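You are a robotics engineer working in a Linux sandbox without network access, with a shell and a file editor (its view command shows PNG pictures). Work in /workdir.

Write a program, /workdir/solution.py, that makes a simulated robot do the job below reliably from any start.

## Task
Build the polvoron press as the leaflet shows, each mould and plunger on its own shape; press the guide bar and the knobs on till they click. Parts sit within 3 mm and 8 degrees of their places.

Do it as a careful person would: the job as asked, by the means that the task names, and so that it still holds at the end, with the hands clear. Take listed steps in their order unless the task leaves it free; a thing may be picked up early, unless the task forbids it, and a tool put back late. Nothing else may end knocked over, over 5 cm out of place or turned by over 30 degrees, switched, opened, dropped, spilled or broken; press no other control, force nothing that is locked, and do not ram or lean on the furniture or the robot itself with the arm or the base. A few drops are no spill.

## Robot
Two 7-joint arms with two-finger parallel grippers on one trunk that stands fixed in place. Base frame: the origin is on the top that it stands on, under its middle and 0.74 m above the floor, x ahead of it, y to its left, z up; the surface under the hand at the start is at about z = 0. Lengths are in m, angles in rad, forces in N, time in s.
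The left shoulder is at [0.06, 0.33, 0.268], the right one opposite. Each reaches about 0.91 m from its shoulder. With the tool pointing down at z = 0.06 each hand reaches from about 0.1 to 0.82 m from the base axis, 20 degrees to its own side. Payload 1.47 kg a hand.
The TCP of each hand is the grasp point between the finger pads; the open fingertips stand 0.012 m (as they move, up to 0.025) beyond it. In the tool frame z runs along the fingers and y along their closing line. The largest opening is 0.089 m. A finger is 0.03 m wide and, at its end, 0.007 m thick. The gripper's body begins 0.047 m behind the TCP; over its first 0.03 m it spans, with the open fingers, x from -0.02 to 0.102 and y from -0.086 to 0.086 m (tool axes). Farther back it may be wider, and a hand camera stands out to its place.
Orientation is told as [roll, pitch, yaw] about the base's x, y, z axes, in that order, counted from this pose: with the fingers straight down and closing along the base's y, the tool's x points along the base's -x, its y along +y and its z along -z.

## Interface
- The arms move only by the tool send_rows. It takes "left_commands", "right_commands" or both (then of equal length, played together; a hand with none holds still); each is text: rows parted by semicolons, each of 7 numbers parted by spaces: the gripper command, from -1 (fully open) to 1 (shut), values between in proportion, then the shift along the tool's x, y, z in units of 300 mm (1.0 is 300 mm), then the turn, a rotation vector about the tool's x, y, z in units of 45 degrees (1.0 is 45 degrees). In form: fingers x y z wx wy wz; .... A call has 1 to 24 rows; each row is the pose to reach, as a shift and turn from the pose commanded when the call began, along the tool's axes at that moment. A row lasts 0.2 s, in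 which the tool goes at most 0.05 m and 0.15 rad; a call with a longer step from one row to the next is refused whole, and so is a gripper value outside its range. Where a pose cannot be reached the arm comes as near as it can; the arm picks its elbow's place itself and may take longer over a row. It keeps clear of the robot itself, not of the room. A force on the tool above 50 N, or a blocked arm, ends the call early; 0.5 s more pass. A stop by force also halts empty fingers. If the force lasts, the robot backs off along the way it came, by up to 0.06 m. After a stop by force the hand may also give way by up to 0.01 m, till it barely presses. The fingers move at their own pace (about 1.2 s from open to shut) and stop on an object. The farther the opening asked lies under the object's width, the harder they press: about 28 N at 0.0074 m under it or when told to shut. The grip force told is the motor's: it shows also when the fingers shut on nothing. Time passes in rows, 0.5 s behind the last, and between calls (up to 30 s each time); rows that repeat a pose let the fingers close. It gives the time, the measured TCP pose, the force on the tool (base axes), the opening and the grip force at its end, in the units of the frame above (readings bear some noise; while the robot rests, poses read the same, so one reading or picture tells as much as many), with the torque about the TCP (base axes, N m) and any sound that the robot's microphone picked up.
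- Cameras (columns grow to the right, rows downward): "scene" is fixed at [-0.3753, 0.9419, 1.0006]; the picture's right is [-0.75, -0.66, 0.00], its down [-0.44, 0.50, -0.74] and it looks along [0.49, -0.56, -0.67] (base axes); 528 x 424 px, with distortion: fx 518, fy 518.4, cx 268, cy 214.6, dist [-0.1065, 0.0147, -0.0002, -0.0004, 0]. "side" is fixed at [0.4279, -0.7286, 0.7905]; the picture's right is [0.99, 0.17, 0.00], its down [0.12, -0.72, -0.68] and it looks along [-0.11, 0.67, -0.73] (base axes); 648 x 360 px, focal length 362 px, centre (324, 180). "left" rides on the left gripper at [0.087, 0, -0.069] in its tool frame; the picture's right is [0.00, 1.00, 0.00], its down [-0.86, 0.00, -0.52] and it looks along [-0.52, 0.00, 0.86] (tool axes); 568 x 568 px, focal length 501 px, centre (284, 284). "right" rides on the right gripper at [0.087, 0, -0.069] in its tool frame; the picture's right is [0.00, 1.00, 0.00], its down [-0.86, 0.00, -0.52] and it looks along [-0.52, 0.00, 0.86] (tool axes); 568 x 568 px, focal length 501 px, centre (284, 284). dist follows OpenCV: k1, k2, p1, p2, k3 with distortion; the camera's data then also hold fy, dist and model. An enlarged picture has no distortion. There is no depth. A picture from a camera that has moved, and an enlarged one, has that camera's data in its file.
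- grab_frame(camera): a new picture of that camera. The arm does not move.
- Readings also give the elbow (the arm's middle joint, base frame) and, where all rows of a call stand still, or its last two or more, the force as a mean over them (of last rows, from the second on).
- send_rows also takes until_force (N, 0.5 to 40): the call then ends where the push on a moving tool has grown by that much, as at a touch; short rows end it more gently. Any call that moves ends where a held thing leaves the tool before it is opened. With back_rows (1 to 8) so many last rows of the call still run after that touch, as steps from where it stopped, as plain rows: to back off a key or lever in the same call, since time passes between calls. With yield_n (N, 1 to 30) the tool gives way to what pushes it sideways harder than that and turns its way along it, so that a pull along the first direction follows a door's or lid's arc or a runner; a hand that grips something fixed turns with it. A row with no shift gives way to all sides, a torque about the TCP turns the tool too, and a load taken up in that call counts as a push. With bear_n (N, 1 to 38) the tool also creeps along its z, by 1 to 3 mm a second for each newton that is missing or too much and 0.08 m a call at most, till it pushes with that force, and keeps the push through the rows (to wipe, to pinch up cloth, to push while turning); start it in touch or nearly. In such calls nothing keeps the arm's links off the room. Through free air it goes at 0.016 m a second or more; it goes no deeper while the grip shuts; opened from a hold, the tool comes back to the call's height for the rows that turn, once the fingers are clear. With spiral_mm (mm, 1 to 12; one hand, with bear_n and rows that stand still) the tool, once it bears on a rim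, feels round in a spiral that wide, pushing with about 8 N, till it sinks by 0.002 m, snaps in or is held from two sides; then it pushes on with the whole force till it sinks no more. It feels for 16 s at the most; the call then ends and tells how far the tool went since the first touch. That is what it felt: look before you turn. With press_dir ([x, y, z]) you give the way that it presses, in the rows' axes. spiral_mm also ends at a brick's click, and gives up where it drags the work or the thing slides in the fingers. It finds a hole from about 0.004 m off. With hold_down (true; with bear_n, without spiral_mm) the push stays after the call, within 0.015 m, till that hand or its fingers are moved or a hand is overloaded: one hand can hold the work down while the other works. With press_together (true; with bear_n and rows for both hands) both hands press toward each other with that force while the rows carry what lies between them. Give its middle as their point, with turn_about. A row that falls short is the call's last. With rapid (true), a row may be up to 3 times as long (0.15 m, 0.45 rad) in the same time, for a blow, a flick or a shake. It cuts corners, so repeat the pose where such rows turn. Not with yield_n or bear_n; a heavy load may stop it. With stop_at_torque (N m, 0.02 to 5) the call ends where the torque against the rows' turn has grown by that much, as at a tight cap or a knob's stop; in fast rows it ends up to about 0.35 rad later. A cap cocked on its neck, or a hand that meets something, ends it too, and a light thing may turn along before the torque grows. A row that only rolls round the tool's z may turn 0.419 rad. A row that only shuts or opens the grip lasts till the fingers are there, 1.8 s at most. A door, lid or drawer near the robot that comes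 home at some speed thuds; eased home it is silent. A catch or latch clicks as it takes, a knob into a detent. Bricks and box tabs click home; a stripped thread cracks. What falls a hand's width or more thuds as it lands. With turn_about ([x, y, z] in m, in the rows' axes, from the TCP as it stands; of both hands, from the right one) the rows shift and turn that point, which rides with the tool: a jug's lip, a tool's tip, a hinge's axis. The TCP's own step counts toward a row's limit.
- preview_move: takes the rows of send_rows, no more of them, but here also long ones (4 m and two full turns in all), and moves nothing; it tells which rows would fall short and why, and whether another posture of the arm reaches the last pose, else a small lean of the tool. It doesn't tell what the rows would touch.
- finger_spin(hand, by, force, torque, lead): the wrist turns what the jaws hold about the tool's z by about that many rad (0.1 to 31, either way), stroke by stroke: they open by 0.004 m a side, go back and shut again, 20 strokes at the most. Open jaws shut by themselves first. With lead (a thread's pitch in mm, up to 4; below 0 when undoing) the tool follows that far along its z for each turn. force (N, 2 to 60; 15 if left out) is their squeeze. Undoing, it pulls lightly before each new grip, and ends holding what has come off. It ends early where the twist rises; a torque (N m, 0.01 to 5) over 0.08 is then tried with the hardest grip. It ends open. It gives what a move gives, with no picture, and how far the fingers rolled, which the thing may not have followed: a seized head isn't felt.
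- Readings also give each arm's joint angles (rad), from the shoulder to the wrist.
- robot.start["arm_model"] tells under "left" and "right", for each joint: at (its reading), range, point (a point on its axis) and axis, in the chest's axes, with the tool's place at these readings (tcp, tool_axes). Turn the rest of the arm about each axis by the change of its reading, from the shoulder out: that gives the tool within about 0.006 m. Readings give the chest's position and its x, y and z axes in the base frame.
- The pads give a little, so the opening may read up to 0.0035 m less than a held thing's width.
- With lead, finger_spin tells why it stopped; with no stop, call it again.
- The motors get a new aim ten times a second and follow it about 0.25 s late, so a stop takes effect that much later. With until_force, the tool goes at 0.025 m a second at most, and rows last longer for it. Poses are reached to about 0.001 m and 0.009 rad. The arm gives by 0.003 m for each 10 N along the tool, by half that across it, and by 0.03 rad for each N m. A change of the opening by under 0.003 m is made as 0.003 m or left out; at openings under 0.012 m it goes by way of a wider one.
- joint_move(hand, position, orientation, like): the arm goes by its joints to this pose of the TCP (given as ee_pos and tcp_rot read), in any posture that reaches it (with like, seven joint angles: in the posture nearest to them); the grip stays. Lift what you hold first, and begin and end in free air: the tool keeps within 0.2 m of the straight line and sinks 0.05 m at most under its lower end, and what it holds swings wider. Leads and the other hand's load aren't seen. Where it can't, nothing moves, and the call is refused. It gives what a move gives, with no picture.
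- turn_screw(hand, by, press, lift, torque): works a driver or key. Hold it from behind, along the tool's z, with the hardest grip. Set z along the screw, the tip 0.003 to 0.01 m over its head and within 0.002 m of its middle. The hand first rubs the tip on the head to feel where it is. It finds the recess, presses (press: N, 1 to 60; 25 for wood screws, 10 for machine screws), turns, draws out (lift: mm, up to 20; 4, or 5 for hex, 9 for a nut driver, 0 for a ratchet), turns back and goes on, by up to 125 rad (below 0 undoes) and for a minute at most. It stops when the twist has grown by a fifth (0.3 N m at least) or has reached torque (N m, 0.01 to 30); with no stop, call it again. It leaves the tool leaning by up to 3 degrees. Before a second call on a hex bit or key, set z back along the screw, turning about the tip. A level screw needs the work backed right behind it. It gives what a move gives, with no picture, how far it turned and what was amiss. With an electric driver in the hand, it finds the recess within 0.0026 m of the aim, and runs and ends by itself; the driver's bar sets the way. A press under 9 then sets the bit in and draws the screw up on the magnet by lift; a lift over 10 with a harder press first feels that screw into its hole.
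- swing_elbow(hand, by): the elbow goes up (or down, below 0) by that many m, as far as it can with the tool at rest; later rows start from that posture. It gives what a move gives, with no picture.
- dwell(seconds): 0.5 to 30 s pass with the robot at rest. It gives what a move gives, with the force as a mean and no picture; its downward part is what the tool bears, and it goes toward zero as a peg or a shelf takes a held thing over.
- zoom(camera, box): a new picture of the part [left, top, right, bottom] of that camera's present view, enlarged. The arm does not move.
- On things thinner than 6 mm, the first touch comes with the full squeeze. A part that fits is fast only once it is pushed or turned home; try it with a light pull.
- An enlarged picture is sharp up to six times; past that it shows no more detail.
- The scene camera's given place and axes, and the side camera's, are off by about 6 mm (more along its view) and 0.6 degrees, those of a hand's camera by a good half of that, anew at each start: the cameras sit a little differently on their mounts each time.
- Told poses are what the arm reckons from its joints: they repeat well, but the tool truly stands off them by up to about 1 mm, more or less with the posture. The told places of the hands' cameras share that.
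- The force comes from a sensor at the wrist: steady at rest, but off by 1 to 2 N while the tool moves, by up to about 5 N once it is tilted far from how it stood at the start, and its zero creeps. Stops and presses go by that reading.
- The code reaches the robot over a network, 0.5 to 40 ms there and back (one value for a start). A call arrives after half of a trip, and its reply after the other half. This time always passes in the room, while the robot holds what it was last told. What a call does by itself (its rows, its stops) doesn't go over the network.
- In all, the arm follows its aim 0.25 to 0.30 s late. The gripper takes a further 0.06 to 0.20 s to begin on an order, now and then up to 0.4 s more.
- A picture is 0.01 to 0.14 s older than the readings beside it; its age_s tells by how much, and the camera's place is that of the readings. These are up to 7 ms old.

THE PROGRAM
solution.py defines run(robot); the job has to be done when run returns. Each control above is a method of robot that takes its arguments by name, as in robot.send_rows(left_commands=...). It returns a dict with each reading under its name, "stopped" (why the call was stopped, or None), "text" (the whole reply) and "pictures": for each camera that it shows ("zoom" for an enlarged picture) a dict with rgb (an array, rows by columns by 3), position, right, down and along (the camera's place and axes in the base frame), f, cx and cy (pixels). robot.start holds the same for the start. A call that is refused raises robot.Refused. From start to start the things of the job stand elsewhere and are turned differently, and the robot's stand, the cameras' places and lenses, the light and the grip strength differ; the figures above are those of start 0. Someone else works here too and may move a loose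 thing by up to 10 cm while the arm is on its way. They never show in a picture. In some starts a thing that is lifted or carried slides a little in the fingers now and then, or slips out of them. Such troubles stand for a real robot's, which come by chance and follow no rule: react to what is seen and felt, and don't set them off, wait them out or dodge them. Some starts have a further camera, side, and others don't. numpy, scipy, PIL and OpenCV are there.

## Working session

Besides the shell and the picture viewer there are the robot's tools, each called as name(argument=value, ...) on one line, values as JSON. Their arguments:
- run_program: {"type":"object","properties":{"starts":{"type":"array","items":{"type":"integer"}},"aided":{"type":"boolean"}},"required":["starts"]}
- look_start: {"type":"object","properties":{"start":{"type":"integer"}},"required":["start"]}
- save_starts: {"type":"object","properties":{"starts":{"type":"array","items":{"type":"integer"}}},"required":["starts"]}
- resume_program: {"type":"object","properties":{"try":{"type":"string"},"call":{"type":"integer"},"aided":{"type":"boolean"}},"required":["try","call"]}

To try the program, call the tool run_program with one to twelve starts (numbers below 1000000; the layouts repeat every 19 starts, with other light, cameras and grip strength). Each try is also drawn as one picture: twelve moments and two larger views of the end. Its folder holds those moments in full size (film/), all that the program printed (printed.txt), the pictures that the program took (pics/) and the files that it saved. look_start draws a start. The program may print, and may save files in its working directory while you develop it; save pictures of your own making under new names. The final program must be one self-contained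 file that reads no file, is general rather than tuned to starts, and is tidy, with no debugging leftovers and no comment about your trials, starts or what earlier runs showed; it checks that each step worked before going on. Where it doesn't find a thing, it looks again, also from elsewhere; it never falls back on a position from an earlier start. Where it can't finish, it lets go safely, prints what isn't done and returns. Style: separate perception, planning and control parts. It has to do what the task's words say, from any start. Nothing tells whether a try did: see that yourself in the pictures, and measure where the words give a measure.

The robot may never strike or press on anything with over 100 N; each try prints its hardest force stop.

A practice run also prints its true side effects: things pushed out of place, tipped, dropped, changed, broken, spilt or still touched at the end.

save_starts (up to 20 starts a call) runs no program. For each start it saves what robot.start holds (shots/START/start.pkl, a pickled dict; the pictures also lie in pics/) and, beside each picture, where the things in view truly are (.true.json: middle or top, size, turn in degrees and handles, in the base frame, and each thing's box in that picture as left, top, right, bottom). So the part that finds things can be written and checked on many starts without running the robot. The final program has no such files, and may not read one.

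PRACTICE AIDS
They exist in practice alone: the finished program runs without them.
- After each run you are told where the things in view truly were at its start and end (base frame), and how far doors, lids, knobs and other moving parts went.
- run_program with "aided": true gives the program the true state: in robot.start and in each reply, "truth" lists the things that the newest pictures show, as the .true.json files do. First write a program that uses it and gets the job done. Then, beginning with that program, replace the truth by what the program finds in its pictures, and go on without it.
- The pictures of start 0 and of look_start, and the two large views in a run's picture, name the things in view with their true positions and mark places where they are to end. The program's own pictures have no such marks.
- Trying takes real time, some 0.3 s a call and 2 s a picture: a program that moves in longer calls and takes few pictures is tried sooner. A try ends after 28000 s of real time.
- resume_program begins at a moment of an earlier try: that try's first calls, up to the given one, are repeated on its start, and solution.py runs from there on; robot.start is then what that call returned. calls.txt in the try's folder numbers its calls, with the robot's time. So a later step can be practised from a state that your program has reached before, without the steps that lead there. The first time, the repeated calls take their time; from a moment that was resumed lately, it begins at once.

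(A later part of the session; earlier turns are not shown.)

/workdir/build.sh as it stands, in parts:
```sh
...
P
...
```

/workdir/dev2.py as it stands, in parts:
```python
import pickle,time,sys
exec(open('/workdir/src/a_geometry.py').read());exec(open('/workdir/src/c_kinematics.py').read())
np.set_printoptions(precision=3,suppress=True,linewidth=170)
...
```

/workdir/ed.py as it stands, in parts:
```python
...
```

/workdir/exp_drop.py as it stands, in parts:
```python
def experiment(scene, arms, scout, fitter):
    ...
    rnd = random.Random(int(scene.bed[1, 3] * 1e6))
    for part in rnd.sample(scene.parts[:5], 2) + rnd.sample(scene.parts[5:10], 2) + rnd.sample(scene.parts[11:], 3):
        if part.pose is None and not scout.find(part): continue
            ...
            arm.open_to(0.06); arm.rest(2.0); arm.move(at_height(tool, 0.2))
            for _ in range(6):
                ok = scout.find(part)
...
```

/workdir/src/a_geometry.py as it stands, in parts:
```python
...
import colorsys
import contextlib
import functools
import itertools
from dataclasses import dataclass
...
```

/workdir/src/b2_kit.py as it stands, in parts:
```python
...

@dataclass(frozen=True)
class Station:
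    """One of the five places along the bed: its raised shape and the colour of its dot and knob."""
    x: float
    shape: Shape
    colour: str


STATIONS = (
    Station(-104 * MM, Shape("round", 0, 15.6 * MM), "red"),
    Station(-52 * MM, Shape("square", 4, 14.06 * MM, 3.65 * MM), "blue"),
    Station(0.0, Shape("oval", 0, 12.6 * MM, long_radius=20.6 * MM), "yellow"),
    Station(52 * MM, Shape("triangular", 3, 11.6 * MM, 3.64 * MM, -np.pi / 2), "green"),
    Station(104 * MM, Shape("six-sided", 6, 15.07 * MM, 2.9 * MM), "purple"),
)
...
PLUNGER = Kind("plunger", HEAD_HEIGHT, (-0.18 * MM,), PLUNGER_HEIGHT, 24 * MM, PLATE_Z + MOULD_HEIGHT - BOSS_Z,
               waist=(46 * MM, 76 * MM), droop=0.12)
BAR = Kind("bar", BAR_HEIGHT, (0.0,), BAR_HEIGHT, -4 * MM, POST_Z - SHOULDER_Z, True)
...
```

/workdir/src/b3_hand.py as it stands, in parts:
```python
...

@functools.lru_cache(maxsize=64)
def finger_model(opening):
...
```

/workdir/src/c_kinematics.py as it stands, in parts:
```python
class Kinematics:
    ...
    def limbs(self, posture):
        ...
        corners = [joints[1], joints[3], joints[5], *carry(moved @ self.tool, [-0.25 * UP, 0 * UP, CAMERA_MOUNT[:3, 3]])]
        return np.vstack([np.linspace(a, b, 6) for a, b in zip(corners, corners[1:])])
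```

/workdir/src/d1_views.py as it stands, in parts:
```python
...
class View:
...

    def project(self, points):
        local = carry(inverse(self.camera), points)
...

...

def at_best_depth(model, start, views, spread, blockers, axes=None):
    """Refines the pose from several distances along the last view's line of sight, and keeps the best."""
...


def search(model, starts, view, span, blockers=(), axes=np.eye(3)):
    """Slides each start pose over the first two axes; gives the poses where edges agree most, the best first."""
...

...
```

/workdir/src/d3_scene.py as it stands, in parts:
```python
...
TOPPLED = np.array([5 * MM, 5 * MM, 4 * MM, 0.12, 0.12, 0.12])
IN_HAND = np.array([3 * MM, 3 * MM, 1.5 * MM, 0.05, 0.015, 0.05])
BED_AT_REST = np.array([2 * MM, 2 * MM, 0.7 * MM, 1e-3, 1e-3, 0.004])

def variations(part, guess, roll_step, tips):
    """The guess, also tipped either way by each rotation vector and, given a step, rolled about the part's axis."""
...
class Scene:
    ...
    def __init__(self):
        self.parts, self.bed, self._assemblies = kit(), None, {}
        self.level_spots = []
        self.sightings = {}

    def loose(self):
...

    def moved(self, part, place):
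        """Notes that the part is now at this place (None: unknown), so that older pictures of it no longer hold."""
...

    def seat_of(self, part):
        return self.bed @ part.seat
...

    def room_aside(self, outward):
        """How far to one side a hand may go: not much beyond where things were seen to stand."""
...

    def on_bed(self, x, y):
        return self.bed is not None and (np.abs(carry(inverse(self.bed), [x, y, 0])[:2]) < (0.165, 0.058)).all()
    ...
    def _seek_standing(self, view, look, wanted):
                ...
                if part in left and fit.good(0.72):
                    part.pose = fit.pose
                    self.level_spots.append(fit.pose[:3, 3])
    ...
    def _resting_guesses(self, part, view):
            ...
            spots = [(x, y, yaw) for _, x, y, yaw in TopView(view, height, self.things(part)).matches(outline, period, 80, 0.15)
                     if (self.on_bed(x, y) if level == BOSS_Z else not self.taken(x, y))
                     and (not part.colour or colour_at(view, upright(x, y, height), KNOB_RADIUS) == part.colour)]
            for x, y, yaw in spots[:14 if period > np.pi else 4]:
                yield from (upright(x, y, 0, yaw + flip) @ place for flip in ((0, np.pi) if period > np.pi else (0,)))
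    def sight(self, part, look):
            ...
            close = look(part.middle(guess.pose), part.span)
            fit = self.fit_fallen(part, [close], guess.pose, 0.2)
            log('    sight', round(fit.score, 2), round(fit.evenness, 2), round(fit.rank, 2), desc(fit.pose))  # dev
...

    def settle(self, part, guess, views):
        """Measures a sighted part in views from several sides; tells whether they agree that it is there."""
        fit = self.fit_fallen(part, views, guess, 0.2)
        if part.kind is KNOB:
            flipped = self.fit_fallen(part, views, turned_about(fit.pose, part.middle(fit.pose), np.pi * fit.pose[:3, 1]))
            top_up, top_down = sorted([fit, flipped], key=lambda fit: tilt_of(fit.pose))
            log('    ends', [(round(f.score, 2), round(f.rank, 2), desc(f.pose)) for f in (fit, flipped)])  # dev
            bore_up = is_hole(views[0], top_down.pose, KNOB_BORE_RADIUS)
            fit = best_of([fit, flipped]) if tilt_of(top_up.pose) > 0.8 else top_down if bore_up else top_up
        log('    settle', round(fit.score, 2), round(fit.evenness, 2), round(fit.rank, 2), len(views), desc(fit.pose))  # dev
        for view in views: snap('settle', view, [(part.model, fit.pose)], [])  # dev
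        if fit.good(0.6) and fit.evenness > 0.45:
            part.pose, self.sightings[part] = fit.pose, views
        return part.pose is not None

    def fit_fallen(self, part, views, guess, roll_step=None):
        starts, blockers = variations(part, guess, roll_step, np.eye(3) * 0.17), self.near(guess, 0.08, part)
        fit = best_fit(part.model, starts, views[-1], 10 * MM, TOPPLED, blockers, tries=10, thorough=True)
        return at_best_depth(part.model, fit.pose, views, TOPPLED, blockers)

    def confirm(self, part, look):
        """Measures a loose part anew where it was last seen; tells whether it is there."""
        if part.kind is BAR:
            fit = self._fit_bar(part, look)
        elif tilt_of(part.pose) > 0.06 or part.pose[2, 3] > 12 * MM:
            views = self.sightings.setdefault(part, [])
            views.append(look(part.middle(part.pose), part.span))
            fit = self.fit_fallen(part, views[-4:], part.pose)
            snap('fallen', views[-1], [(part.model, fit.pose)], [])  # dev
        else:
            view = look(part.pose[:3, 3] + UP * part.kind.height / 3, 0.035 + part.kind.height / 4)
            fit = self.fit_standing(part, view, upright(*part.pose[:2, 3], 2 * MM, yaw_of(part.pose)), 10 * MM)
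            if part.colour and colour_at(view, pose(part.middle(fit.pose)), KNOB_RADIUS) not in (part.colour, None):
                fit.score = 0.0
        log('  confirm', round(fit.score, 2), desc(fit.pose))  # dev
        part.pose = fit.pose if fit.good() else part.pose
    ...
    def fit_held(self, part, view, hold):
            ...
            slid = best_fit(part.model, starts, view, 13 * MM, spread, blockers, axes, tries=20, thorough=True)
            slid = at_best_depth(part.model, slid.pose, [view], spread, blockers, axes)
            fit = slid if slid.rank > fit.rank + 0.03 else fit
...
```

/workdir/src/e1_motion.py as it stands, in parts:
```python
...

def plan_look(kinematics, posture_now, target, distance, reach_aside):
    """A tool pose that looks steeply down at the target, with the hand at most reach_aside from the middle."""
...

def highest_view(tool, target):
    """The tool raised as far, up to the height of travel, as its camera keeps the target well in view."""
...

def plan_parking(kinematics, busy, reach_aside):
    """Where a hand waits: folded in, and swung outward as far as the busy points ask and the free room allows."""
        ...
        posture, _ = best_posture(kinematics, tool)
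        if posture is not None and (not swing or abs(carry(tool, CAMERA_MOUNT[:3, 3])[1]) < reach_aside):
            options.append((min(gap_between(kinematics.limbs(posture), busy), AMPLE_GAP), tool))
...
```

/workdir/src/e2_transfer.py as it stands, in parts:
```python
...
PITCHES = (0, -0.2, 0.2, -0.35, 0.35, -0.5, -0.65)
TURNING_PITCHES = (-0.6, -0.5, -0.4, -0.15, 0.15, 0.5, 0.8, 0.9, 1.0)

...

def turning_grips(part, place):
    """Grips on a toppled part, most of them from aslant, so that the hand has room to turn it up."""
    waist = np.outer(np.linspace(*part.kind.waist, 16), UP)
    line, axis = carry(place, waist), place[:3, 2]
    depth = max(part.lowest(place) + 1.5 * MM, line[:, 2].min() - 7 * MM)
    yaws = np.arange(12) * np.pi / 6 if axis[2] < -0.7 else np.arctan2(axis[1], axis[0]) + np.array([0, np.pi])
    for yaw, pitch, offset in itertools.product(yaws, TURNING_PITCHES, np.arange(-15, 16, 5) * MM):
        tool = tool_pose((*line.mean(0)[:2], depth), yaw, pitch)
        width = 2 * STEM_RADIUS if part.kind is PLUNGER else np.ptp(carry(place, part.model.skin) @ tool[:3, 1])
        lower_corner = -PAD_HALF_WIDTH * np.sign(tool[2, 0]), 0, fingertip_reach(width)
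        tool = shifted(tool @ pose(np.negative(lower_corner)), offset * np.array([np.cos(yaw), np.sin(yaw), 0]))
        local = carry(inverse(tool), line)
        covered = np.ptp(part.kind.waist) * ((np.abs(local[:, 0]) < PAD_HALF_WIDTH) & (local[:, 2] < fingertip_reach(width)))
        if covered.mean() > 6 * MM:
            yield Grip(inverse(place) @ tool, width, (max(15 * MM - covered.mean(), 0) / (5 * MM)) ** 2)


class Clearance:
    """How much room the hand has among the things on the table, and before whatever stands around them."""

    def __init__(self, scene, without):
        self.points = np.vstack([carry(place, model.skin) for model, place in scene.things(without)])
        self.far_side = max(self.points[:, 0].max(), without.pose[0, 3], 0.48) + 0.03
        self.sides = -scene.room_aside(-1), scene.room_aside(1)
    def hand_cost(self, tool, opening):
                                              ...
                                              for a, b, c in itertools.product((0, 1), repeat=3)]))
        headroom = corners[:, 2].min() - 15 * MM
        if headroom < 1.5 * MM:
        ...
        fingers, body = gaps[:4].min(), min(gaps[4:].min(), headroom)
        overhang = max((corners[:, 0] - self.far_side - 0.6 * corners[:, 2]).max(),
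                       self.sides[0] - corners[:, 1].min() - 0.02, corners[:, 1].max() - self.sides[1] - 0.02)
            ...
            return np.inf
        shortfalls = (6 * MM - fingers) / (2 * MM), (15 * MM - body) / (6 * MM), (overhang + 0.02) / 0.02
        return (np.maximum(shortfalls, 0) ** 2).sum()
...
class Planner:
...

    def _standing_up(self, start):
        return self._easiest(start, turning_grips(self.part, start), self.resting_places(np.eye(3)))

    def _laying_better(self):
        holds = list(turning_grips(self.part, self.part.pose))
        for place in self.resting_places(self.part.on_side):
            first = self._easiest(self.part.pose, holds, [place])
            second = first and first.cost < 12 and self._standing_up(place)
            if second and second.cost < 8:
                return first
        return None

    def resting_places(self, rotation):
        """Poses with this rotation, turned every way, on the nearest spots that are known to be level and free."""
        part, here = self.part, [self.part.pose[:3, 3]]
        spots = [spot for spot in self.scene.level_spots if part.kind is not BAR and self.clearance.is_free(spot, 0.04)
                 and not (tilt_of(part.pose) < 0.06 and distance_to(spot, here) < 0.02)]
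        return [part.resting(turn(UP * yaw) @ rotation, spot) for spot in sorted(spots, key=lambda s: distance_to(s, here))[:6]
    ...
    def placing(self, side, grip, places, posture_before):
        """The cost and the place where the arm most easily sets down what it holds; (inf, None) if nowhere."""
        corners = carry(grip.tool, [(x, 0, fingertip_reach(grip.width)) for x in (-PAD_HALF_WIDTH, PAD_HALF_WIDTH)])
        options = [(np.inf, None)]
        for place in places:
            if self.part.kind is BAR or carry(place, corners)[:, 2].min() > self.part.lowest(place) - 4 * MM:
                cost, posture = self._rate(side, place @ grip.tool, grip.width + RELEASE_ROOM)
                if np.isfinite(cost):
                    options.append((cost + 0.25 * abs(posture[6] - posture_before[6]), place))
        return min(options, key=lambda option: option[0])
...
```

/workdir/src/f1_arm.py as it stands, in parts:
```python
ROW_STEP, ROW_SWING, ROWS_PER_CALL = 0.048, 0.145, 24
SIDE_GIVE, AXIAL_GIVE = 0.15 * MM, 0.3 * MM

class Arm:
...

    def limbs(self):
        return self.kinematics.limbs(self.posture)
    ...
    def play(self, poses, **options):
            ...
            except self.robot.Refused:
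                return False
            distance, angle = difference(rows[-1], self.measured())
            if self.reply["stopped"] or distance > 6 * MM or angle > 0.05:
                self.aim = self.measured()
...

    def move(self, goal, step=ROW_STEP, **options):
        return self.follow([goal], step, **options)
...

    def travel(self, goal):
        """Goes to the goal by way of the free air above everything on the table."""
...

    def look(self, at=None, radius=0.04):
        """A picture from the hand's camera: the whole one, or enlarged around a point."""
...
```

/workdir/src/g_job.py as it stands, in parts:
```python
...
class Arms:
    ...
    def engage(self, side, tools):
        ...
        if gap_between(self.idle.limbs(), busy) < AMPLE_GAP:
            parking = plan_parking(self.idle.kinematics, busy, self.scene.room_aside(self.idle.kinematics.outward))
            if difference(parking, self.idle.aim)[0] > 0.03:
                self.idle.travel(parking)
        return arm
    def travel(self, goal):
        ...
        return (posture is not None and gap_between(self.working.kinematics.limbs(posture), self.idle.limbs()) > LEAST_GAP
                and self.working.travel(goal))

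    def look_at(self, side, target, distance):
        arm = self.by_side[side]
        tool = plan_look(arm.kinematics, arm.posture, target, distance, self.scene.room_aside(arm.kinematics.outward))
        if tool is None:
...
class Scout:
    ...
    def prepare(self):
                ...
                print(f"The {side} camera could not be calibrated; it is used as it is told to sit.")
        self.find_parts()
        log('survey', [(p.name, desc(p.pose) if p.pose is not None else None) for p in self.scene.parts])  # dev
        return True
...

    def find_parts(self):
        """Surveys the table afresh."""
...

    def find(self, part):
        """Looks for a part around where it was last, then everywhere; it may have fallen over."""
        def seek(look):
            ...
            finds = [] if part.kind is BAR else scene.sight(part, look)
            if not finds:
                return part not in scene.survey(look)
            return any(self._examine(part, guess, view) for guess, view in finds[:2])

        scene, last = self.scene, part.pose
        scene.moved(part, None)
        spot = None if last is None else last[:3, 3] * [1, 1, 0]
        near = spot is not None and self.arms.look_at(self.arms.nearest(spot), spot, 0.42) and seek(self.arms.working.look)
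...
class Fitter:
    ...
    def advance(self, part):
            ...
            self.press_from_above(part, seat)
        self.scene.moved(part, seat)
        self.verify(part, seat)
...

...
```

```bash
cd /workdir && python3 - <<'E'
from ed import *
# room
sub('d3_scene.py','''        self.level_spots = []
        self.sightings = {}
''','''        self.level_spots, self.room = [], Room()
''')
span('d3_scene.py','''    def moved(self, part, place):''','''    def seat_of(''','')
span('d3_scene.py','''    def room_aside(self''','''    def on_bed(''','''    def widen_room(self):
        """Lets the hands go a little beyond where the bed and the parts are now seen to stand."""
        spots = np.array([part.pose[:3, 3] for part in self.parts if part.pose is not None]).reshape(-1, 3)
        sides = np.r_[self.room.right, self.room.left, self.bed[1, 3] + (-0.5, 0.5), spots[:, 1] - 0.15, spots[:, 1] + 0.15]
        self.room = Room(sides.min(), sides.max(), max([self.room.far, *spots[:, 0] + 0.04]))

''')
sub('d3_scene.py','''def variations(''','''@dataclass(frozen=True)
class Room:
    """The space in which the hands move freely, and which opens out with height. Furniture may stand beyond it."""
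    right: float = -0.38
    left: float = 0.38
    far: float = 0.51

    def overhang(self, points):
        """How far the points stand out of it."""
        x, y, z = np.atleast_2d(points).T
        return max((x - self.far - 0.6 * z).max(), self.right - y.min(), y.max() - self.left)


def variations(''')
sub('d3_scene.py','''                     if (self.on_bed(x, y) if level == BOSS_Z else not self.taken(x, y))
''','''                     if (self.on_bed(x, y) if level == BOSS_Z else not self.taken(x, y))
                     and self.room.overhang([x, y, 0.1]) < -0.02
''')
span('d3_scene.py','''    def settle(self''','''    def confirm(self''','''    def settle(self, part, guess, views):
        """Measures a sighted part in views from several sides; tells whether they agree that it is there."""
        fit = self._triangulate(part, guess, views)
        if part.kind is KNOB:
            flipped = self._triangulate(part, turned_about(fit.pose, part.middle(fit.pose), np.pi * fit.pose[:3, 1]), views)
            top_up, top_down = sorted([fit, flipped], key=lambda fit: tilt_of(fit.pose))
            log('    ends', [(round(f.score, 2), round(f.rank, 2), desc(f.pose)) for f in (fit, flipped)])  # dev
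            bore_up = is_hole(views[0], top_down.pose, KNOB_BORE_RADIUS)
            fit = best_of([fit, flipped]) if tilt_of(top_up.pose) > 0.8 else top_down if bore_up else top_up
        log('    settle', round(fit.score, 2), round(fit.evenness, 2), round(fit.rank, 2), len(views), desc(fit.pose))  # dev
        for view in views: snap('settle', view, [(part.model, fit.pose)], [])  # dev
        if fit.good() and -6 * MM < part.lowest(fit.pose) < 0.05:
            part.pose = fit.pose
        return part.pose is not None

    def _triangulate(self, part, guess, views):
        """Fits the part in each view, puts it where the lines of sight cross, and refines it in all views together."""
        sights = [(view, fit) for view, fit in ((view, self.fit_fallen(part, view, guess)) for view in views)
                  if fit.good() and fit.evenness > 0.4]
        log('    sights', len(sights))  # dev
        if len(sights) < 2:
            return Fit(guess)
        middle, misses = crossing([view.camera[:3, 3] for view, _ in sights], [part.middle(fit.pose) for _, fit in sights])
        if np.abs(misses).max() > 4 * MM:
            return Fit(guess)
        views = [view.shifted(miss) for (view, _), miss in zip(sights, misses)]
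        return best_of(refine(part.model, shifted(fit.pose, middle - part.middle(fit.pose)), views, TOPPLED,
                              self.near(guess, 0.08, part)) for _, fit in sights)

    def fit_fallen(self, part, view, guess):
        starts, blockers = variations(part, guess, 0.2, np.eye(3) * 0.17), self.near(guess, 0.08, part)
        fit = best_fit(part.model, starts, view, 10 * MM, TOPPLED, blockers, tries=10, thorough=True)
        return at_best_depth(part.model, fit.pose, view, TOPPLED, blockers)

''')
sub('d3_scene.py','self.fit_fallen(part, [close], guess.pose, 0.2)','self.fit_fallen(part, close, guess.pose)')
span('d3_scene.py','''            views = self.sightings.setdefault''','''        else:''','''            view, starts = look(part.middle(part.pose), part.span), variations(part, part.pose, None, [UP * 0.06])
            fit = best_fit(part.model, starts, view, 10 * MM, FALLEN_AT_REST, self.near(part.pose, 0.08, part))
            snap('fallen', view, [(part.model, fit.pose)], [])  # dev
''')
sub('d3_scene.py','IN_HAND = ','FALLEN_AT_REST = np.array([4 * MM, 4 * MM, 0.5 * MM, 0.02, 0.02, 0.06])\nIN_HAND = ')
sub('d3_scene.py','at_best_depth(part.model, slid.pose, [view], spread','at_best_depth(part.model, slid.pose, view, spread')
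span('d1_views.py','def at_best_depth','def search(','''def at_best_depth(model, start, view, spread, blockers, axes=None):
    """Refines the pose from several distances along the line of sight, and keeps the best."""
    ray = unit(carry(start, model.skin.mean(0)) - view.camera[:3, 3])
    return best_of(refine(model, shifted(start, ray * depth), [view], spread, blockers, MM, axes)
                   for depth in np.arange(-12, 13, 3) * MM)


def crossing(eyes, points):
    """Where the lines from the eyes through the points come nearest, and the step from each line to there."""
    across = np.array([np.eye(3) - 0.9999 * np.outer(ray, ray) for ray in unit(np.subtract(points, eyes))])
    spot = np.linalg.solve(across.sum(0), np.einsum("nij,nj->i", across, points))
    return spot, np.einsum("nij,nj->ni", across, spot - points)


''')
sub('d1_views.py','''    def project(self, points):''','''    def shifted(self, step):
        view = copy.copy(self)
        view.tool, view.camera = shifted(self.tool, step), shifted(self.camera, step)
        return view

    def project(self, points):''')
sub('a_geometry.py','import contextlib\n','import contextlib\nimport copy\n')
# motion
sub('b3_hand.py','''@functools.lru_cache''','''def hand_corners(opening):
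    """The corners of the hand's boxes, but for the fingers."""
    boxes = hand_boxes(opening)[6:]
    return np.concatenate([np.c_[boxes[:, a, 0], boxes[:, b, 1], boxes[:, c, 2]]
                           for a, b, c in itertools.product((0, 1), repeat=3)])


@functools.lru_cache''')
span('c_kinematics.py','''    def limbs(self''',None,'''    def _links(self, posture):
        """A point on each joint's axis, and the tool's pose."""
        moved, joints = np.eye(4), []
        for joint, point in enumerate(self.points):
            joints.append(carry(moved, point))
            moved = moved @ pose(point, self._turns(joint, posture[joint] - self.rest[joint])) @ pose(-point)
        return joints, moved @ self.tool

    def tool_at(self, posture):
        return self._links(posture)[1]

    def limbs(self, posture):
        """Points along the middle of the arm, from the shoulder out to the fingers and the camera."""
        joints, tool = self._links(posture)
        corners = [joints[1], joints[3], joints[5], *carry(tool, [-0.25 * UP, 0 * UP, CAMERA_MOUNT[:3, 3]])]
        return np.vstack([np.linspace(a, b, 6) for a, b in zip(corners, corners[1:])])
''') if open('src/c_kinematics.py').read().rstrip().endswith('corners[1:])])') else print('limbs not last')
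span('e1_motion.py','def plan_look(','def highest_view(','''def sweep(room, tools):
    """How far the open hand stands out of the room at these poses."""
    corners = hand_corners(FULL_OPENING)
    return room.overhang(np.vstack([carry(tool, corners) for tool in tools]))


def plan_look(kinematics, posture_now, target, distance, room):
    """A tool pose within the room that looks steeply down at the target; None if there is none."""
    options = []
    for yaw, pitch in itertools.product(np.arange(16) * np.pi / 8, (CAMERA_TILT, 0.3, 0.05, -0.2)):
        tool = viewing_pose(target, distance, yaw, pitch)
        if sweep(room, [tool]) < 0 and room.overhang(tool[:3, 3]) < -0.08 and tool[2, 3] > 0.17:
            posture, strain = best_posture(kinematics, tool)
            if posture is not None:
                travel = np.abs(posture - posture_now).max()
                options.append((strain + 3 * (pitch - CAMERA_TILT) ** 2 + 0.15 * travel, tool))
    return min(options, key=lambda option: option[0])[1] if options else None


''')
sub('e1_motion.py','def plan_parking(kinematics, busy, reach_aside):','def plan_parking(kinematics, busy, room):')
sub('e1_motion.py','abs(carry(tool, CAMERA_MOUNT[:3, 3])[1]) < reach_aside','room.overhang(carry(tool, CAMERA_MOUNT[:3, 3])) < 0')
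span('e2_transfer.py','''        self.far_side = ''','''        headroom = ''','''        self.room = scene.room

    def hand_cost(self, tool, opening):
        corners = carry(tool, hand_corners(opening))
''')
span('e2_transfer.py','''        overhang = max((corners''','''        shortfalls''','''        overhang = self.room.overhang(corners)
        if min(fingers, body) < 1.5 * MM or overhang > 0.045:
            return np.inf
''')
sub('e2_transfer.py','(overhang + 0.02) / 0.02','(overhang + 0.01) / 0.02')
span('e2_transfer.py','def turning_grips(','class Clearance','''def turning_grips(part, place):
    """Grips on a toppled part, most of them from aslant, so that the hand has room to turn it up."""
    line, axis = carry(place, np.outer(np.linspace(*part.kind.waist, 16), UP)), place[:3, 2]
    skin, depth = carry(place, part.model.skin), max(part.lowest(place) + 1.5 * MM, line[:, 2].min() - 8 * MM)
    head = skin[part.model.skin[:, 2] <= HEAD_HEIGHT]
    yaws = np.arange(12) * np.pi / 6 if axis[2] < -0.7 else np.arctan2(axis[1], axis[0]) + np.array([0, np.pi])
    for yaw, pitch, offset in itertools.product(yaws, TURNING_PITCHES, np.arange(-21, 22, 3) * MM):
        tool = tool_pose((*line.mean(0)[:2], depth), yaw, pitch)
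        width = 2 * COLLAR_RADIUS if part.kind is PLUNGER else np.ptp(skin @ tool[:3, 1])
        lower_corner = -PAD_HALF_WIDTH * np.sign(tool[2, 0]), 0, fingertip_reach(width)
        tool = shifted(tool @ pose(np.negative(lower_corner)), offset * np.array([np.cos(yaw), np.sin(yaw), 0]))
        local = carry(inverse(tool), line)
        covered = (np.abs(local[:, 0]) < PAD_HALF_WIDTH) & (local[:, 2] < fingertip_reach(width))
        length = np.ptp(part.kind.waist) * covered.mean()
        if length > 8 * MM and (part.kind is not PLUNGER or all(
                hand_gaps(shifted(tool, UP * rise), width, head).min() > 2.5 * MM for rise in (0, 0.01, 0.02))):
            yield Grip(inverse(place) @ tool, width, (max(16 * MM - length, 0) / (4 * MM)) ** 2)


''')
sub('b2_kit.py','waist=(46 * MM, 76 * MM)','waist=(HEAD_HEIGHT, COLLAR_Z)')
span('f1_arm.py','''    def travel(self, goal):''','''    def look(self''','''    def travel(self, goal, room):
        """Goes to the goal by way of the free air above everything on the table, and within the room."""
        if self.aim[2, 3] < TRAVEL_Z - 5 * MM:
            self.move(at_height(self.aim, TRAVEL_Z))
        above = at_height(goal, max(goal[2, 3], TRAVEL_Z))
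        posture, _ = best_posture(self.kinematics, above)
        if posture is None:
            return False
        limit = max(sweep(room, [self.aim, above]) + 0.015, 0.03)
        by_joints = [self.kinematics.tool_at(step) for step in np.linspace(self.posture, posture, 16)]
        if sweep(room, by_joints) > limit or not self._swing_to(above, posture):
            log('   by route', round(sweep(room, by_joints), 3), round(limit, 3))  # dev
            path = route(self.kinematics, straightened(self.aim), straightened(above), posture[6] - self.posture[6])
            if not self.follow([*path, above], **({} if sweep(room, path) < limit else GENTLY)):
                return False
        return goal[2, 3] >= TRAVEL_Z or self.move(goal)

    def _swing_to(self, goal, posture):
        """Goes to the goal by the joints; tells whether it got there."""
        angles = Rotation.from_matrix(goal[:3, :3] @ FINGERS_DOWN).as_euler("xyz")
        try:
            self._take(self.robot.joint_move(hand=self.side, position=goal[:3, 3].tolist(),
                                             orientation=angles.tolist(), like=posture.tolist()))
        except self.robot.Refused:
            return False
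        return self._arrived(goal)

''')
span('f1_arm.py','''            distance, angle = difference(rows[-1]''','''    def move(self''','''            if not self._arrived(rows[-1]):
                return False
        return True

    def _arrived(self, goal):
        distance, angle = difference(goal, self.measured())
        arrived = not self.reply["stopped"] and distance < 6 * MM and angle < 0.05
        self.aim = goal if arrived else self.measured()
        return arrived

    def follow(self, path, step=ROW_STEP, swing=ROW_SWING, **options):
        return self.play(paced([self.aim, *path], step, swing), **options)

''')
sub('f1_arm.py','SIDE_GIVE, AXIAL','GENTLY = {"step": 0.02, "swing": 0.04, "until_force": 10}\nSIDE_GIVE, AXIAL')
# job
sub('g_job.py','''busy, self.scene.room_aside(self.idle.kinematics.outward))''','busy, self.scene.room)')
sub('g_job.py','self.idle.travel(parking)','self.idle.travel(parking, self.scene.room)')
sub('g_job.py','self.working.travel(goal))','self.working.travel(goal, self.scene.room))')
sub('g_job.py','self.scene.room_aside(arm.kinematics.outward))','self.scene.room)')
sub('g_job.py','''            return False
        for side in ("right", "left"):''','''            return False
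        self.scene.widen_room()
        for side in ("right", "left"):''')
sub('g_job.py','''        self.find_parts()
        log('survey\'''','''        self._tour(SURVEY_SPOTS, self._first_survey)
        log('room', self.scene.room)  # dev
        log('survey\'''')
span('g_job.py','''    def find_parts(self):''','''    def find(self''','''    def _first_survey(self, look):
        missing = self.scene.survey(look)
        self.scene.widen_room()
        return not missing

    def _survey_afresh(self):
        for part in self.scene.loose():
            part.pose = None
        self._tour(SURVEY_SPOTS, lambda look: not self.scene.survey(look))

''')
sub('g_job.py','            self.find_parts()\n','            self._survey_afresh()\n')
sub('g_job.py','''        scene, last = self.scene, part.pose
        scene.moved(part, None)
''','''        scene, last, part.pose = self.scene, part.pose, None
''')
sub('g_job.py','''            if not finds:
                return part not in scene.survey(look)
            return any(self._examine(part, guess, view) for guess, view in finds[:2])
''','''            if not finds:
                return part not in scene.survey(look)
            return any(self._examine(part, guess, view) for guess, view in finds[:2])
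''')
sub('g_job.py','self.scene.moved(part, seat)','part.pose = seat')
sub('g_job.py','self.scene.moved(load.part, self.arm.aim @ load.hold)','load.part.pose = self.arm.aim @ load.hold')
sub('g_job.py','self.scene.moved(part, arm.aim @ load.hold)','part.pose = arm.aim @ load.hold')
sub('g_job.py','self.scene.moved(part, fit.pose)','part.pose = fit.pose')
sub('g_job.py','''                arm.move(lookout, 0.02)
''','''                arm.move(lookout, **GENTLY)
''')
span('g_job.py','''        arm.move(shifted(part.pose @ grip.tool, above + UP''','''        spare = ''','''        self.tried[part].append(part.pose @ grip.tool)
        if not arm.move(shifted(part.pose @ grip.tool, above + UP * 10 * MM), **GENTLY):
            raise Setback("the hand has no room above it")
        self.confirm(part)
        tool = part.pose @ grip.tool
        arm.move(shifted(tool, above), **GENTLY)
''')
sub('g_job.py','(1.5 * MM if standing else 6 * MM)','(1.5 if standing else 2.5) * MM')
sub('g_job.py','''        arm.follow([at_height(tool, arm.aim[2, 3]), shifted(tool, UP * 0.04)])
        arm.move(shifted(tool, -UP * 0.015), 5 * MM, until_force=4)
''','''        if arm.follow([at_height(tool, arm.aim[2, 3]), shifted(tool, UP * 0.02)], **GENTLY):
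            arm.move(shifted(tool, -UP * 0.015), 5 * MM, until_force=4)
''')
E
grep -n "moved(\|room_aside\|sightings" src/*.py; ./build.sh dev; python3 names.py; grep -n "def unit" -A3 src/a_geometry.py; cat t18.py | head -30
```

```text
src/g_job.py:38:            parking = plan_parking(self.idle.kinematics, busy, self.scene.room_aside(self.idle.kinematics.outward))
src/g_job.py:51:        tool = plan_look(arm.kinematics, arm.posture, target, distance, self.scene.room_aside(arm.kinematics.outward))
src/g_job.py:94:            self.scene.moved(part, None)
src/g_job.py:107:        scene.moved(part, None)
src/g_job.py:190:        self.scene.moved(part, seat)
src/g_job.py:252:            self.scene.moved(load.part, self.arm.aim @ load.hold)
src/g_job.py:305:        self.scene.moved(part, arm.aim @ load.hold)
src/g_job.py:409:            self.scene.moved(part, fit.pose)
undefined ['GENTLY']
unused ['widen_room', '_', 'time']
23:def unit(v):
24-    v = np.asarray(v, float)
25-    return v / (np.linalg.norm(v, axis=-1, keepdims=True) + 1e-12)
26-
exec(open('/workdir/t10.py').read().split("if __name__")[0])
import random
random.seed(int(sys.argv[1]))
for s in random.sample(range(19),5):
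    st=pickle.load(open(f'shots/{s}/start.pkl','rb'));T=truth(s)
    K={k:Kinematics(st['arm_model'][k],np.array(st['chest position'])) for k in('left','right')}
    out=[]
    for name,top in (('oval plunger',0),('round plunger',0),('square plunger',0),('red knob',0),('green knob',1),('oval mould',0),('triangular mould',0)):
        S=Scene();S.bed=tpose(T['press bed'])
        for p in S.parts: p.pose=tpose(T[p.name]) if p.name in T else None
        S.level_spots=[p.pose[:3,3].copy() for p in S.parts if p.pose is not None and p.kind is not BAR]
        part=next(p for p in S.parts if p.name==name)
        if part.pose is None: continue
        for p in S.parts:
            if p is part: break
            p.fitted=True
        yaw=random.uniform(0,6.28);part.pose=part.resting(FINGERS_DOWN if top else turn(UP*yaw)@part.on_side,part.pose[:3,3])
        o=name[:2]+name.split()[1][0]+':'
        for i in range(4):
            tr=Planner(S,part,K,'left',[]).next_move()
            if not tr: o+='NONE';break
            part.pose=tr.place;o+=('S' if stands(tr.place) else 'L')+f'{tr.cost:.0f}'
            if stands(tr.place): break
        out.append(o)
    print(s,*out)Traceback (most recent call last):
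  File "<stdin>", line 218, in <module>
  File "/workdir/ed.py", line 2, in sub
    f='/workdir/src/'+f; s=open(f).read(); assert s.count(a)==1,(f,a,s.count(a)); open(f,'w').write(s.replace(a,b))
                                                  ^^^^^^^^^^^^^
AssertionError: ('/workdir/src/f1_arm.py', 'SIDE_GIVE, AXIAL', 2)
```

```bash
cd /workdir && python3 - <<'E'
from ed import *
sub('f1_arm.py','SIDE_GIVE, AXIAL_GIVE = ','GENTLY = {"step": 0.02, "swing": 0.04, "until_force": 10}\nSIDE_GIVE, AXIAL_GIVE = ')
span('f1_arm.py','''        if posture is None:
            return False
        limit''','''    def look(self''','''        return posture is not None and self._cross_to(above, posture, room) and (goal[2, 3] >= TRAVEL_Z or self.move(goal))

    def _cross_to(self, goal, posture, room):
        """Goes by the joints where that keeps the hand in the room, else along a line."""
        limit = max(sweep(room, [self.aim, goal]) + 0.015, 0.03)
        if sweep(room, [self.kinematics.tool_at(step) for step in np.linspace(self.posture, posture, 16)]) < limit:
            angles = Rotation.from_matrix(goal[:3, :3] @ FINGERS_DOWN).as_euler("xyz")
            with contextlib.suppress(self.robot.Refused):
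                self._take(self.robot.joint_move(hand=self.side, position=goal[:3, 3].tolist(),
                                                 orientation=angles.tolist(), like=posture.tolist()))
                return self._arrived(goal)
        path = [*route(self.kinematics, straightened(self.aim), straightened(goal), posture[6] - self.posture[6]), goal]
        log('   by route', round(sweep(room, path), 3), round(limit, 3))  # dev
        return self.follow(path, **({} if sweep(room, path) < limit else GENTLY))

''')
sub('g_job.py','''busy, self.scene.room_aside(self.idle.kinematics.outward))''','busy, self.scene.room)')
sub('g_job.py','self.idle.travel(parking)','self.idle.travel(parking, self.scene.room)')
sub('g_job.py','self.working.travel(goal))','self.working.travel(goal, self.scene.room))')
sub('g_job.py','self.scene.room_aside(arm.kinematics.outward))','self.scene.room)')
sub('g_job.py','''            return False
        for side in ("right", "left"):''','''            return False
        self.scene.widen_room()
        for side in ("right", "left"):''')
sub('g_job.py','''        self.find_parts()
        log('survey\'''','''        self._tour(SURVEY_SPOTS, self._first_survey)
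        log('room', self.scene.room)  # dev
        log('survey\'''')
span('g_job.py','''    def find_parts(self):''','''    def find(self''','''    def _first_survey(self, look):
        missing = self.scene.survey(look)
        self.scene.widen_room()
        return not missing

    def _survey_afresh(self):
        for part in self.scene.loose():
            part.pose = None
        self._tour(SURVEY_SPOTS, lambda look: not self.scene.survey(look))

''')
sub('g_job.py','            self.find_parts()\n','            self._survey_afresh()\n')
sub('g_job.py','''        scene, last = self.scene, part.pose
        scene.moved(part, None)
''','''        scene, last, part.pose = self.scene, part.pose, None
''')
sub('g_job.py','self.scene.moved(part, seat)','part.pose = seat')
sub('g_job.py','self.scene.moved(load.part, self.arm.aim @ load.hold)','load.part.pose = self.arm.aim @ load.hold')
sub('g_job.py','self.scene.moved(part, arm.aim @ load.hold)','part.pose = arm.aim @ load.hold')
sub('g_job.py','self.scene.moved(part, fit.pose)','part.pose = fit.pose')
sub('g_job.py','''                arm.move(lookout, 0.02)
''','''                arm.move(lookout, **GENTLY)
''')
span('g_job.py','''        arm.move(shifted(part.pose @ grip.tool, above + UP''','''        spare = ''','''        self.tried[part].append(part.pose @ grip.tool)
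        if not arm.move(shifted(part.pose @ grip.tool, above + UP * 10 * MM), **GENTLY):
            raise Setback("the hand has no room above it")
        self.confirm(part)
        tool = part.pose @ grip.tool
        arm.move(shifted(tool, above), **GENTLY)
''')
sub('g_job.py','(1.5 * MM if standing else 6 * MM)','(1.5 if standing else 2.5) * MM')
sub('g_job.py','''        arm.follow([at_height(tool, arm.aim[2, 3]), shifted(tool, UP * 0.04)])
        arm.move(shifted(tool, -UP * 0.015), 5 * MM, until_force=4)
''','''        if arm.follow([at_height(tool, arm.aim[2, 3]), shifted(tool, UP * 0.02)], **GENTLY):
            arm.move(shifted(tool, -UP * 0.015), 5 * MM, until_force=4)
''')
E
sed -i 's/^        S.level_spots=/        S.widen_room();S.level_spots=/' t18.py
grep -n "moved(\|room_aside\|sightings" src/*.py; ./build.sh dev; python3 names.py; time (python3 t18.py 1 & python3 t18.py 2; wait)
```

```text
undefined []
unused ['_', 'time']
4 ovp:S6 rop:S3 sqp:S2 rek:NONE grk:NONE ovm:L0S7 trm:S4
2 ovp:L5S5 rop:S4 sqp:S5 rek:NONE grk:NONE ovm:S4 trm:S3
8 ovp:S5 rop:S5 sqp:S4 rek:NONE grk:NONE ovm:S5 trm:S3
3 ovp:S6 rop:S6 sqp:S3 rek:NONE grk:NONE ovm:S4 trm:S3
7 ovp:S6 rop:L1S7 sqp:S2 rek:NONE grk:NONE ovm:L1S5 trm:S6
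1 ovp:S5 rop:S4 sqp:S4 rek:NONE grk:NONE ovm:S6 trm:L2S3
2 ovp:S7 rop:S4 sqp:S5 rek:NONE grk:NONE ovm:S6 trm:S9
17 ovp:S8 rop:S3 sqp:S3 rek:NONE grk:NONE ovm:L1S7 trm:S7
11 ovp:L5S7 rop:S5 sqp:S3 rek:NONE grk:NONE ovm:S4 trm:S3
13 ovp:S7 rop:S8 sqp:S4 rek:NONE grk:NONE ovm:S10 trm:S4
real	5m22.354s
user	10m6.680s
sys	0m1.883s
```

```bash
cd /workdir && python3 - <<'E'
from ed import *
sub('e2_transfer.py','np.arange(-21, 22, 3)','np.arange(-20, 21, 4)')
sub('e2_transfer.py','length > 8 * MM','length > 6 * MM')
sub('e2_transfer.py','(max(16 * MM - length, 0) / (4 * MM))','(max(15 * MM - length, 0) / (5 * MM))')
sub('e2_transfer.py','line[:, 2].min() - 8 * MM','line[:, 2].min() - 7 * MM')
E
cat > t30.py <<'E'
exec(open('/workdir/t10.py').read().split("if __name__")[0])
import cProfile,pstats
st=pickle.load(open(f'shots/4/start.pkl','rb'));T=truth(4)
K={k:Kinematics(st['arm_model'][k],np.array(st['chest position'])) for k in('left','right')}
def go():
  for name,top in (('round plunger',0),('red knob',0),('green knob',1)):
    S=Scene();S.bed=tpose(T['press bed'])
    for p in S.parts: p.pose=tpose(T[p.name]) if p.name in T else None
    S.widen_room();S.level_spots=[p.pose[:3,3].copy() for p in S.parts if p.pose is not None and p.kind is not BAR]
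    part=next(p for p in S.parts if p.name==name)
    for p in S.parts:
        if p is part: break
        p.fitted=True
    part.pose=part.resting(FINGERS_DOWN if top else turn(UP*1.0)@part.on_side,part.pose[:3,3])
    print(name,len(list(turning_grips(part,part.pose))),end=' ')
    for i in range(4):
        tr=Planner(S,part,K,'left',[]).next_move()
        if not tr: print('NONE');break
        print('SL'[not stands(tr.place)],round(tr.cost,1),round(tr.grip.cost,1),np.arcsin([(part.pose@tr.grip.tool)[2,0],(tr.place@tr.grip.tool)[2,0]]).round(2));part.pose=tr.place
        if stands(tr.place): break
cProfile.run('go()','p.out');pstats.Stats('p.out').sort_stats('cumtime').print_stats('src',9)
E
python3 t30.py | cut -c1-130 | grep -v '^$'; sed -n '/def solve/,/^    def _links/p' src/c_kinematics.py
```

```text
round plunger 35 L 1.0 0.0 [0.15 0.15]
S 6.4 1.4 [-0.5   1.19]
red knob 92 NONE
green knob 420 NONE
Tue Dec 29 03:57:32 2026    p.out
         59817062 function calls (59817050 primitive calls) in 74.040 seconds
   Ordered by: cumulative time
   List reduced from 277 to 81 due to restriction <'src'>
   List reduced from 81 to 9 due to restriction <9>
   ncalls  tottime  percall  cumtime  percall filename:lineno(function)
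        4    0.000    0.000   73.755   18.439 /workdir/src/e2_transfer.py:106(next_move)
      222    0.719    0.003   73.350    0.330 /workdir/src/e2_transfer.py:138(_easiest)
        3    0.005    0.002   65.292   21.764 /workdir/src/e2_transfer.py:121(_laying_better)
   335777    1.810    0.000   63.661    0.000 /workdir/src/e2_transfer.py:164(_rate)
       77    0.006    0.000   59.458    0.772 /workdir/src/e2_transfer.py:118(_standing_up)
    21507    0.736    0.000   40.536    0.002 /workdir/src/e1_motion.py:14(best_posture)
    21507    7.446    0.000   37.253    0.002 /workdir/src/c_kinematics.py:32(solve)
    37780    1.286    0.000   25.804    0.001 /workdir/src/e2_transfer.py:153(placing)
    51922    0.275    0.000   15.271    0.000 /workdir/src/e2_transfer.py:75(hand_cost)
    def solve(self, tool, last_angles):
        """All postures within the joints' ranges, one in each row."""
        last, bend_side, shoulder_side = (g.ravel() for g in np.meshgrid(last_angles, [1, -1], [1, -1]))
        a, point, apply = self.axes, self.points, lambda m, v: np.einsum("...ij,...j->...i", m, v)
        moved = tool @ inverse(self.tool)
        undo = self._turns(6, self.rest[6] - last)
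        wrist = carry(moved, point[6] + undo @ (point[5] - point[6])) - self.shoulder
        hand = moved[:3, :3] @ undo

        upper, fore = self.shoulder - point[3], point[5] - point[3]
        cosine = (upper @ upper + fore @ fore - (wrist ** 2).sum(-1)) / (
            2 * np.linalg.norm(upper) * np.linalg.norm(fore))
        now = self._angle(a[3], fore, upper)
        elbow = now - np.sign(now) * np.arccos(np.clip(cosine, -1, 1))
        bend = self._turns(3, elbow)
        reach, forearm = unit(bend @ fore - upper), bend @ a[4]
        with np.errstate(invalid="ignore"):
            goal = self._cone_meeting(unit(wrist), (reach * forearm).sum(-1), hand @ a[5], 0 * last, bend_side)
            valid = (np.abs(cosine) < 1) & np.isfinite(goal[:, 0])
            goal = np.where(valid[:, None], goal, forearm)

        def triad(u, v):
            n = unit(np.cross(u, v))
            return np.stack([u, n, np.cross(u, n)], -1)

        ball = triad(unit(wrist), goal) @ triad(reach, forearm).swapaxes(1, 2)
        pointing = ball @ a[2]
        middle = self._cone_meeting(a[0] + 0 * pointing, pointing @ a[0], a[1], a[2] @ a[1] + 0 * last, shoulder_side)
        middle = np.nan_to_num(middle)
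        first, second = self._angle(a[0], middle, pointing), self._angle(a[1], a[2], middle)
        left = (self._turns(0, first) @ self._turns(1, second)).swapaxes(1, 2) @ ball
        third = self._angle(a[2], a[3], left @ a[3])
        left = (ball @ bend).swapaxes(1, 2) @ hand
        fifth = self._angle(a[4], a[5], left @ a[5])
        sixth = self._angle(a[5], a[4], apply(self._turns(4, -fifth) @ left, a[4]))
        q = self.rest + np.stack([first, second, third, elbow, fifth, sixth, last - self.rest[6]], -1)
        centre = self.limits.mean(1)
        q = centre + wrap(q - centre)
        return q[valid & (q > self.limits[:, 0]).all(1) & (q < self.limits[:, 1]).all(1)]

    def _links(self, posture):
```

```bash
cd /workdir && cat > t31.py <<'E'
exec(open('/workdir/t30.py').read().split("def go")[0])
S=Scene();S.bed=tpose(T['press bed'])
for p in S.parts: p.pose=tpose(T[p.name]) if p.name in T else None
S.widen_room();S.level_spots=[p.pose[:3,3].copy() for p in S.parts if p.pose is not None and p.kind is not BAR]
part=next(p for p in S.parts if p.name=='red knob')
for p in S.parts:
    if p is part: break
    p.fitted=True
part.pose=part.resting(turn(UP*1.0)@part.on_side,part.pose[:3,3]);P=Planner(S,part,K,'left',[]);print(S.room)
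places=P.resting_places(np.eye(3));print(len(places))
for g in turning_grips(part,part.pose):
    pk=part.pose@g.tool;pl=places[0]@g.tool
    c=carry(g.tool,[(x,0,fingertip_reach(g.width)) for x in (-.015,.015)])[:,2]
    if pl[2,2]<-0.3 and abs(pk[2,0])>0.45 and c.min()>-0.008: print(np.arcsin([pk[2,0],pl[2,0]]).round(2),(c*1000).round(),round(g.cost,1),round(P.clearance.hand_cost(pk,.036),1),round(min(P.clearance.hand_cost(q@g.tool,.032) for q in places),1),end=' | ')
E
python3 t31.py
```

```text
Room(right=np.float64(-0.38), left=np.float64(0.775), far=np.float64(0.5354641016151378))
72
[ 0.5  -1.07] [20. -7.] 1.9 0.0 inf | [ 0.8  -0.77] [16. -5.] 3.0 3.8 inf | [ 0.9  -0.67] [12. -7.] 1.4 6.2 inf | [ 1.   -0.57] [12. -4.] 1.9 inf 1.9 | [-0.5   1.07] [-7. 20.] 1.9 0.0 inf | 
```

```bash
cd /workdir && python3 - <<'E'
from ed import *
span('e2_transfer.py','def turning_grips(','class Clearance','''def can_set_down(part, grip, place):
    """Whether the part meets the table about as soon as the fingertips do, with the fingers side by side."""
    corners = carry(place @ grip.tool, [(x, 0, fingertip_reach(grip.width)) for x in (-PAD_HALF_WIDTH, PAD_HALF_WIDTH)])
    return corners[:, 2].min() > part.lowest(place) - 4 * MM and abs((place @ grip.tool)[2, 1]) < 0.2


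def waist_grips(part, place, yaw, pitch):
    """Grips with this lean along a toppled part's waist; those whose pads cover most of it come first."""
    line = carry(place, np.outer(np.linspace(*part.kind.waist, 16), UP))
    tool = tool_pose((*line.mean(0)[:2], max(part.lowest(place) + 1.5 * MM, line[:, 2].min() - 7 * MM)), yaw, pitch)
    width = 2 * COLLAR_RADIUS if part.kind is PLUNGER else np.ptp(carry(place, part.model.skin) @ tool[:3, 1])
    tool = tool @ pose((PAD_HALF_WIDTH * np.sign(tool[2, 0]), 0, -fingertip_reach(width)))
    found = []
    for offset in np.arange(-20, 21) * MM:
        slid = shifted(tool, offset * np.array([np.cos(yaw), np.sin(yaw), 0]))
        local = carry(inverse(slid), line)
        covered = (np.abs(local[:, 0]) < PAD_HALF_WIDTH) & (local[:, 2] < fingertip_reach(width))
        length = np.ptp(part.kind.waist) * covered.mean()
        if length > 6 * MM:
            found.append(Grip(inverse(place) @ slid, width, (max(15 * MM - length, 0) / (5 * MM)) ** 2 - length))
    return sorted(found, key=lambda grip: grip.cost)


def misses_head(part, grip, place):
    """Whether the fingers come down clear of a lying plunger's head."""
    head = carry(place, part.model.skin[part.model.skin[:, 2] <= HEAD_HEIGHT])
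    return all(hand_gaps(shifted(place @ grip.tool, UP * rise), grip.width, head).min() > 2.5 * MM for rise in (0, 0.01, 0.02))


def turning_grips(part, place, rotation):
    """For each lean of the hand, the best grip that takes the toppled part and sets it down with this rotation."""
    axis = place[:3, 2]
    yaws = np.arange(12) * np.pi / 6 if axis[2] < -0.7 else np.arctan2(axis[1], axis[0]) + np.array([0, np.pi])
    for yaw, pitch in itertools.product(yaws, TURNING_PITCHES):
        turned = rotation @ place[:3, :3].T @ tool_pose((0, 0, 0), yaw, pitch)[:3, :3]
        if turned[2, 2] < -0.2 and abs(turned[2, 1]) < 0.2:
            yield from itertools.islice((grip for grip in waist_grips(part, place, yaw, pitch)
                                         if can_set_down(part, grip, pose(rotation=rotation))
                                         and (part.kind is not PLUNGER or misses_head(part, grip, place))), 1)


''')
sub('e2_transfer.py',''' - 4 * MM and abs((place @ grip.tool)[2, 1]) < 0.2
''',''' - 4 * MM
''')
sub('e2_transfer.py',''' as the fingertips do, with the fingers side by side.''',''' as the fingertips do.''')
span('e2_transfer.py','''    def _standing_up(self''','''    def resting_places''','''    def _standing_up(self, start):
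        return self._easiest(start, turning_grips(self.part, start, np.eye(3)), self.resting_places(np.eye(3)))

    def _laying_better(self):
        """A transfer after which the part lies on its side where it can be stood up."""
        part = self.part
        on_top = part.pose[2, 2] < -0.7
        for rotation in [part.on_side @ turn(UP * roll) for roll in np.arange(12) * np.pi / 6] if on_top else [part.pose[:3, :3]]:
            holds = list(turning_grips(part, part.pose, rotation))
            for place in self.resting_places(rotation):
                first = self._easiest(part.pose, holds, [place])
                second = first and first.cost < 12 and self._standing_up(place)
                if second and second.cost < 10:
                    return first
        return None

''')
span('e2_transfer.py','''        corners = carry(grip.tool, [(x''','''        return min(options''','''        options = [(np.inf, None)]
        for place in places:
            cost, posture = self._rate(side, place @ grip.tool, grip.width + RELEASE_ROOM)
            if np.isfinite(cost) and (self.part.kind is BAR or can_set_down(self.part, grip, place)):
                options.append((cost + 0.25 * abs(posture[6] - posture_before[6]), place))
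''')
sub('e2_transfer.py','TURNING_PITCHES = (-0.6, -0.5, -0.4, -0.15, 0.15, 0.5, 0.8, 0.9, 1.0)','TURNING_PITCHES = (-0.65, -0.6, -0.55, -0.5, -0.4, -0.15, 0.15, 0.5, 0.8, 0.85, 0.9, 0.95, 1.0)')
E
python3 t30.py | cut -c1-130 | grep -v '^$' | head -9;time (python3 t18.py 1 & python3 t18.py 2; wait)
```

```text
1 ovp:S4 rop:S4 sqp:S4 rek:L0S9 grk:L8S6 ovm:S5 trm:L2S4
2 ovp:S6 rop:S4 sqp:S4 rek:S5 grk:L12S8 ovm:S7 trm:L6S2
17 ovp:S7 rop:S3 sqp:S3 rek:L0S8 grk:L12S8 ovm:L1S7 trm:S7
11 ovp:L4S4 rop:S5 sqp:S3 rek:L0S7 grk:L9S6 ovm:S4 trm:S3
13 ovp:S6 rop:S7 sqp:S4 rek:L1S9 grk:L12S7 ovm:S10 trm:S4
4 ovp:S4 rop:S2 sqp:S2 rek:L0S9 grk:L5S5 ovm:L1S6 trm:S4
2 ovp:L3S4 rop:S3 sqp:S4 rek:L0S8 grk:L12S8 ovm:S4 trm:S2
8 ovp:S5 rop:S5 sqp:S4 rek:L1S8 grk:L12S8 ovm:S4 trm:S3
3 ovp:S6 rop:S6 sqp:S3 rek:L1S8 grk:L12S8 ovm:S4 trm:S3
7 ovp:S4 rop:L2S4 sqp:S2 rek:S7 grk:L5S5 ovm:L1S4 trm:S5Traceback (most recent call last):
  File "/workdir/t30.py", line 21, in <module>
    cProfile.run('go()','p.out');pstats.Stats('p.out').sort_stats('cumtime').print_stats('src',9)
    ~~~~~~~~~~~~^^^^^^^^^^^^^^^^
    return _pyprofile._Utils(Profile).run(statement, filename, sort)
           ~~~~~~~~~~~~~~~~~~~~~~~~~~~~~~^^^^^^^^^^^^^^^^^^^^^^^^^^^
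    prof.run(statement)
    ~~~~~~~~^^^^^^^^^^^
    return self.runctx(cmd, dict, dict)
           ~~~~~~~~~~~^^^^^^^^^^^^^^^^^
    exec(cmd, globals, locals)
    ~~~~^^^^^^^^^^^^^^^^^^^^^^
  File "<string>", line 1, in <module>
  File "/workdir/t30.py", line 15, in go
    print(name,len(list(turning_grips(part,part.pose))),end=' ')
                        ~~~~~~~~~~~~~^^^^^^^^^^^^^^^^
TypeError: turning_grips() missing 1 required positional argument: 'rotation'

real	0m24.181s
user	0m46.495s
sys	0m0.255s
```

```bash
cd /workdir && sed -i 's/rnd.sample(scene.parts\[:5\], 2) + rnd.sample(scene.parts\[5:10\], 2) + rnd.sample(scene.parts\[11:\], 3)/rnd.sample(scene.parts[5:10], 4) + rnd.sample(scene.parts[:5], 1) + rnd.sample(scene.parts[11:], 2)/; s/range(6)/range(5)/' exp_drop.py && ./build.sh dev && cat exp_drop.py >> solution.py; python3 names.py
```

```text
undefined []
unused ['_', 'time']
```

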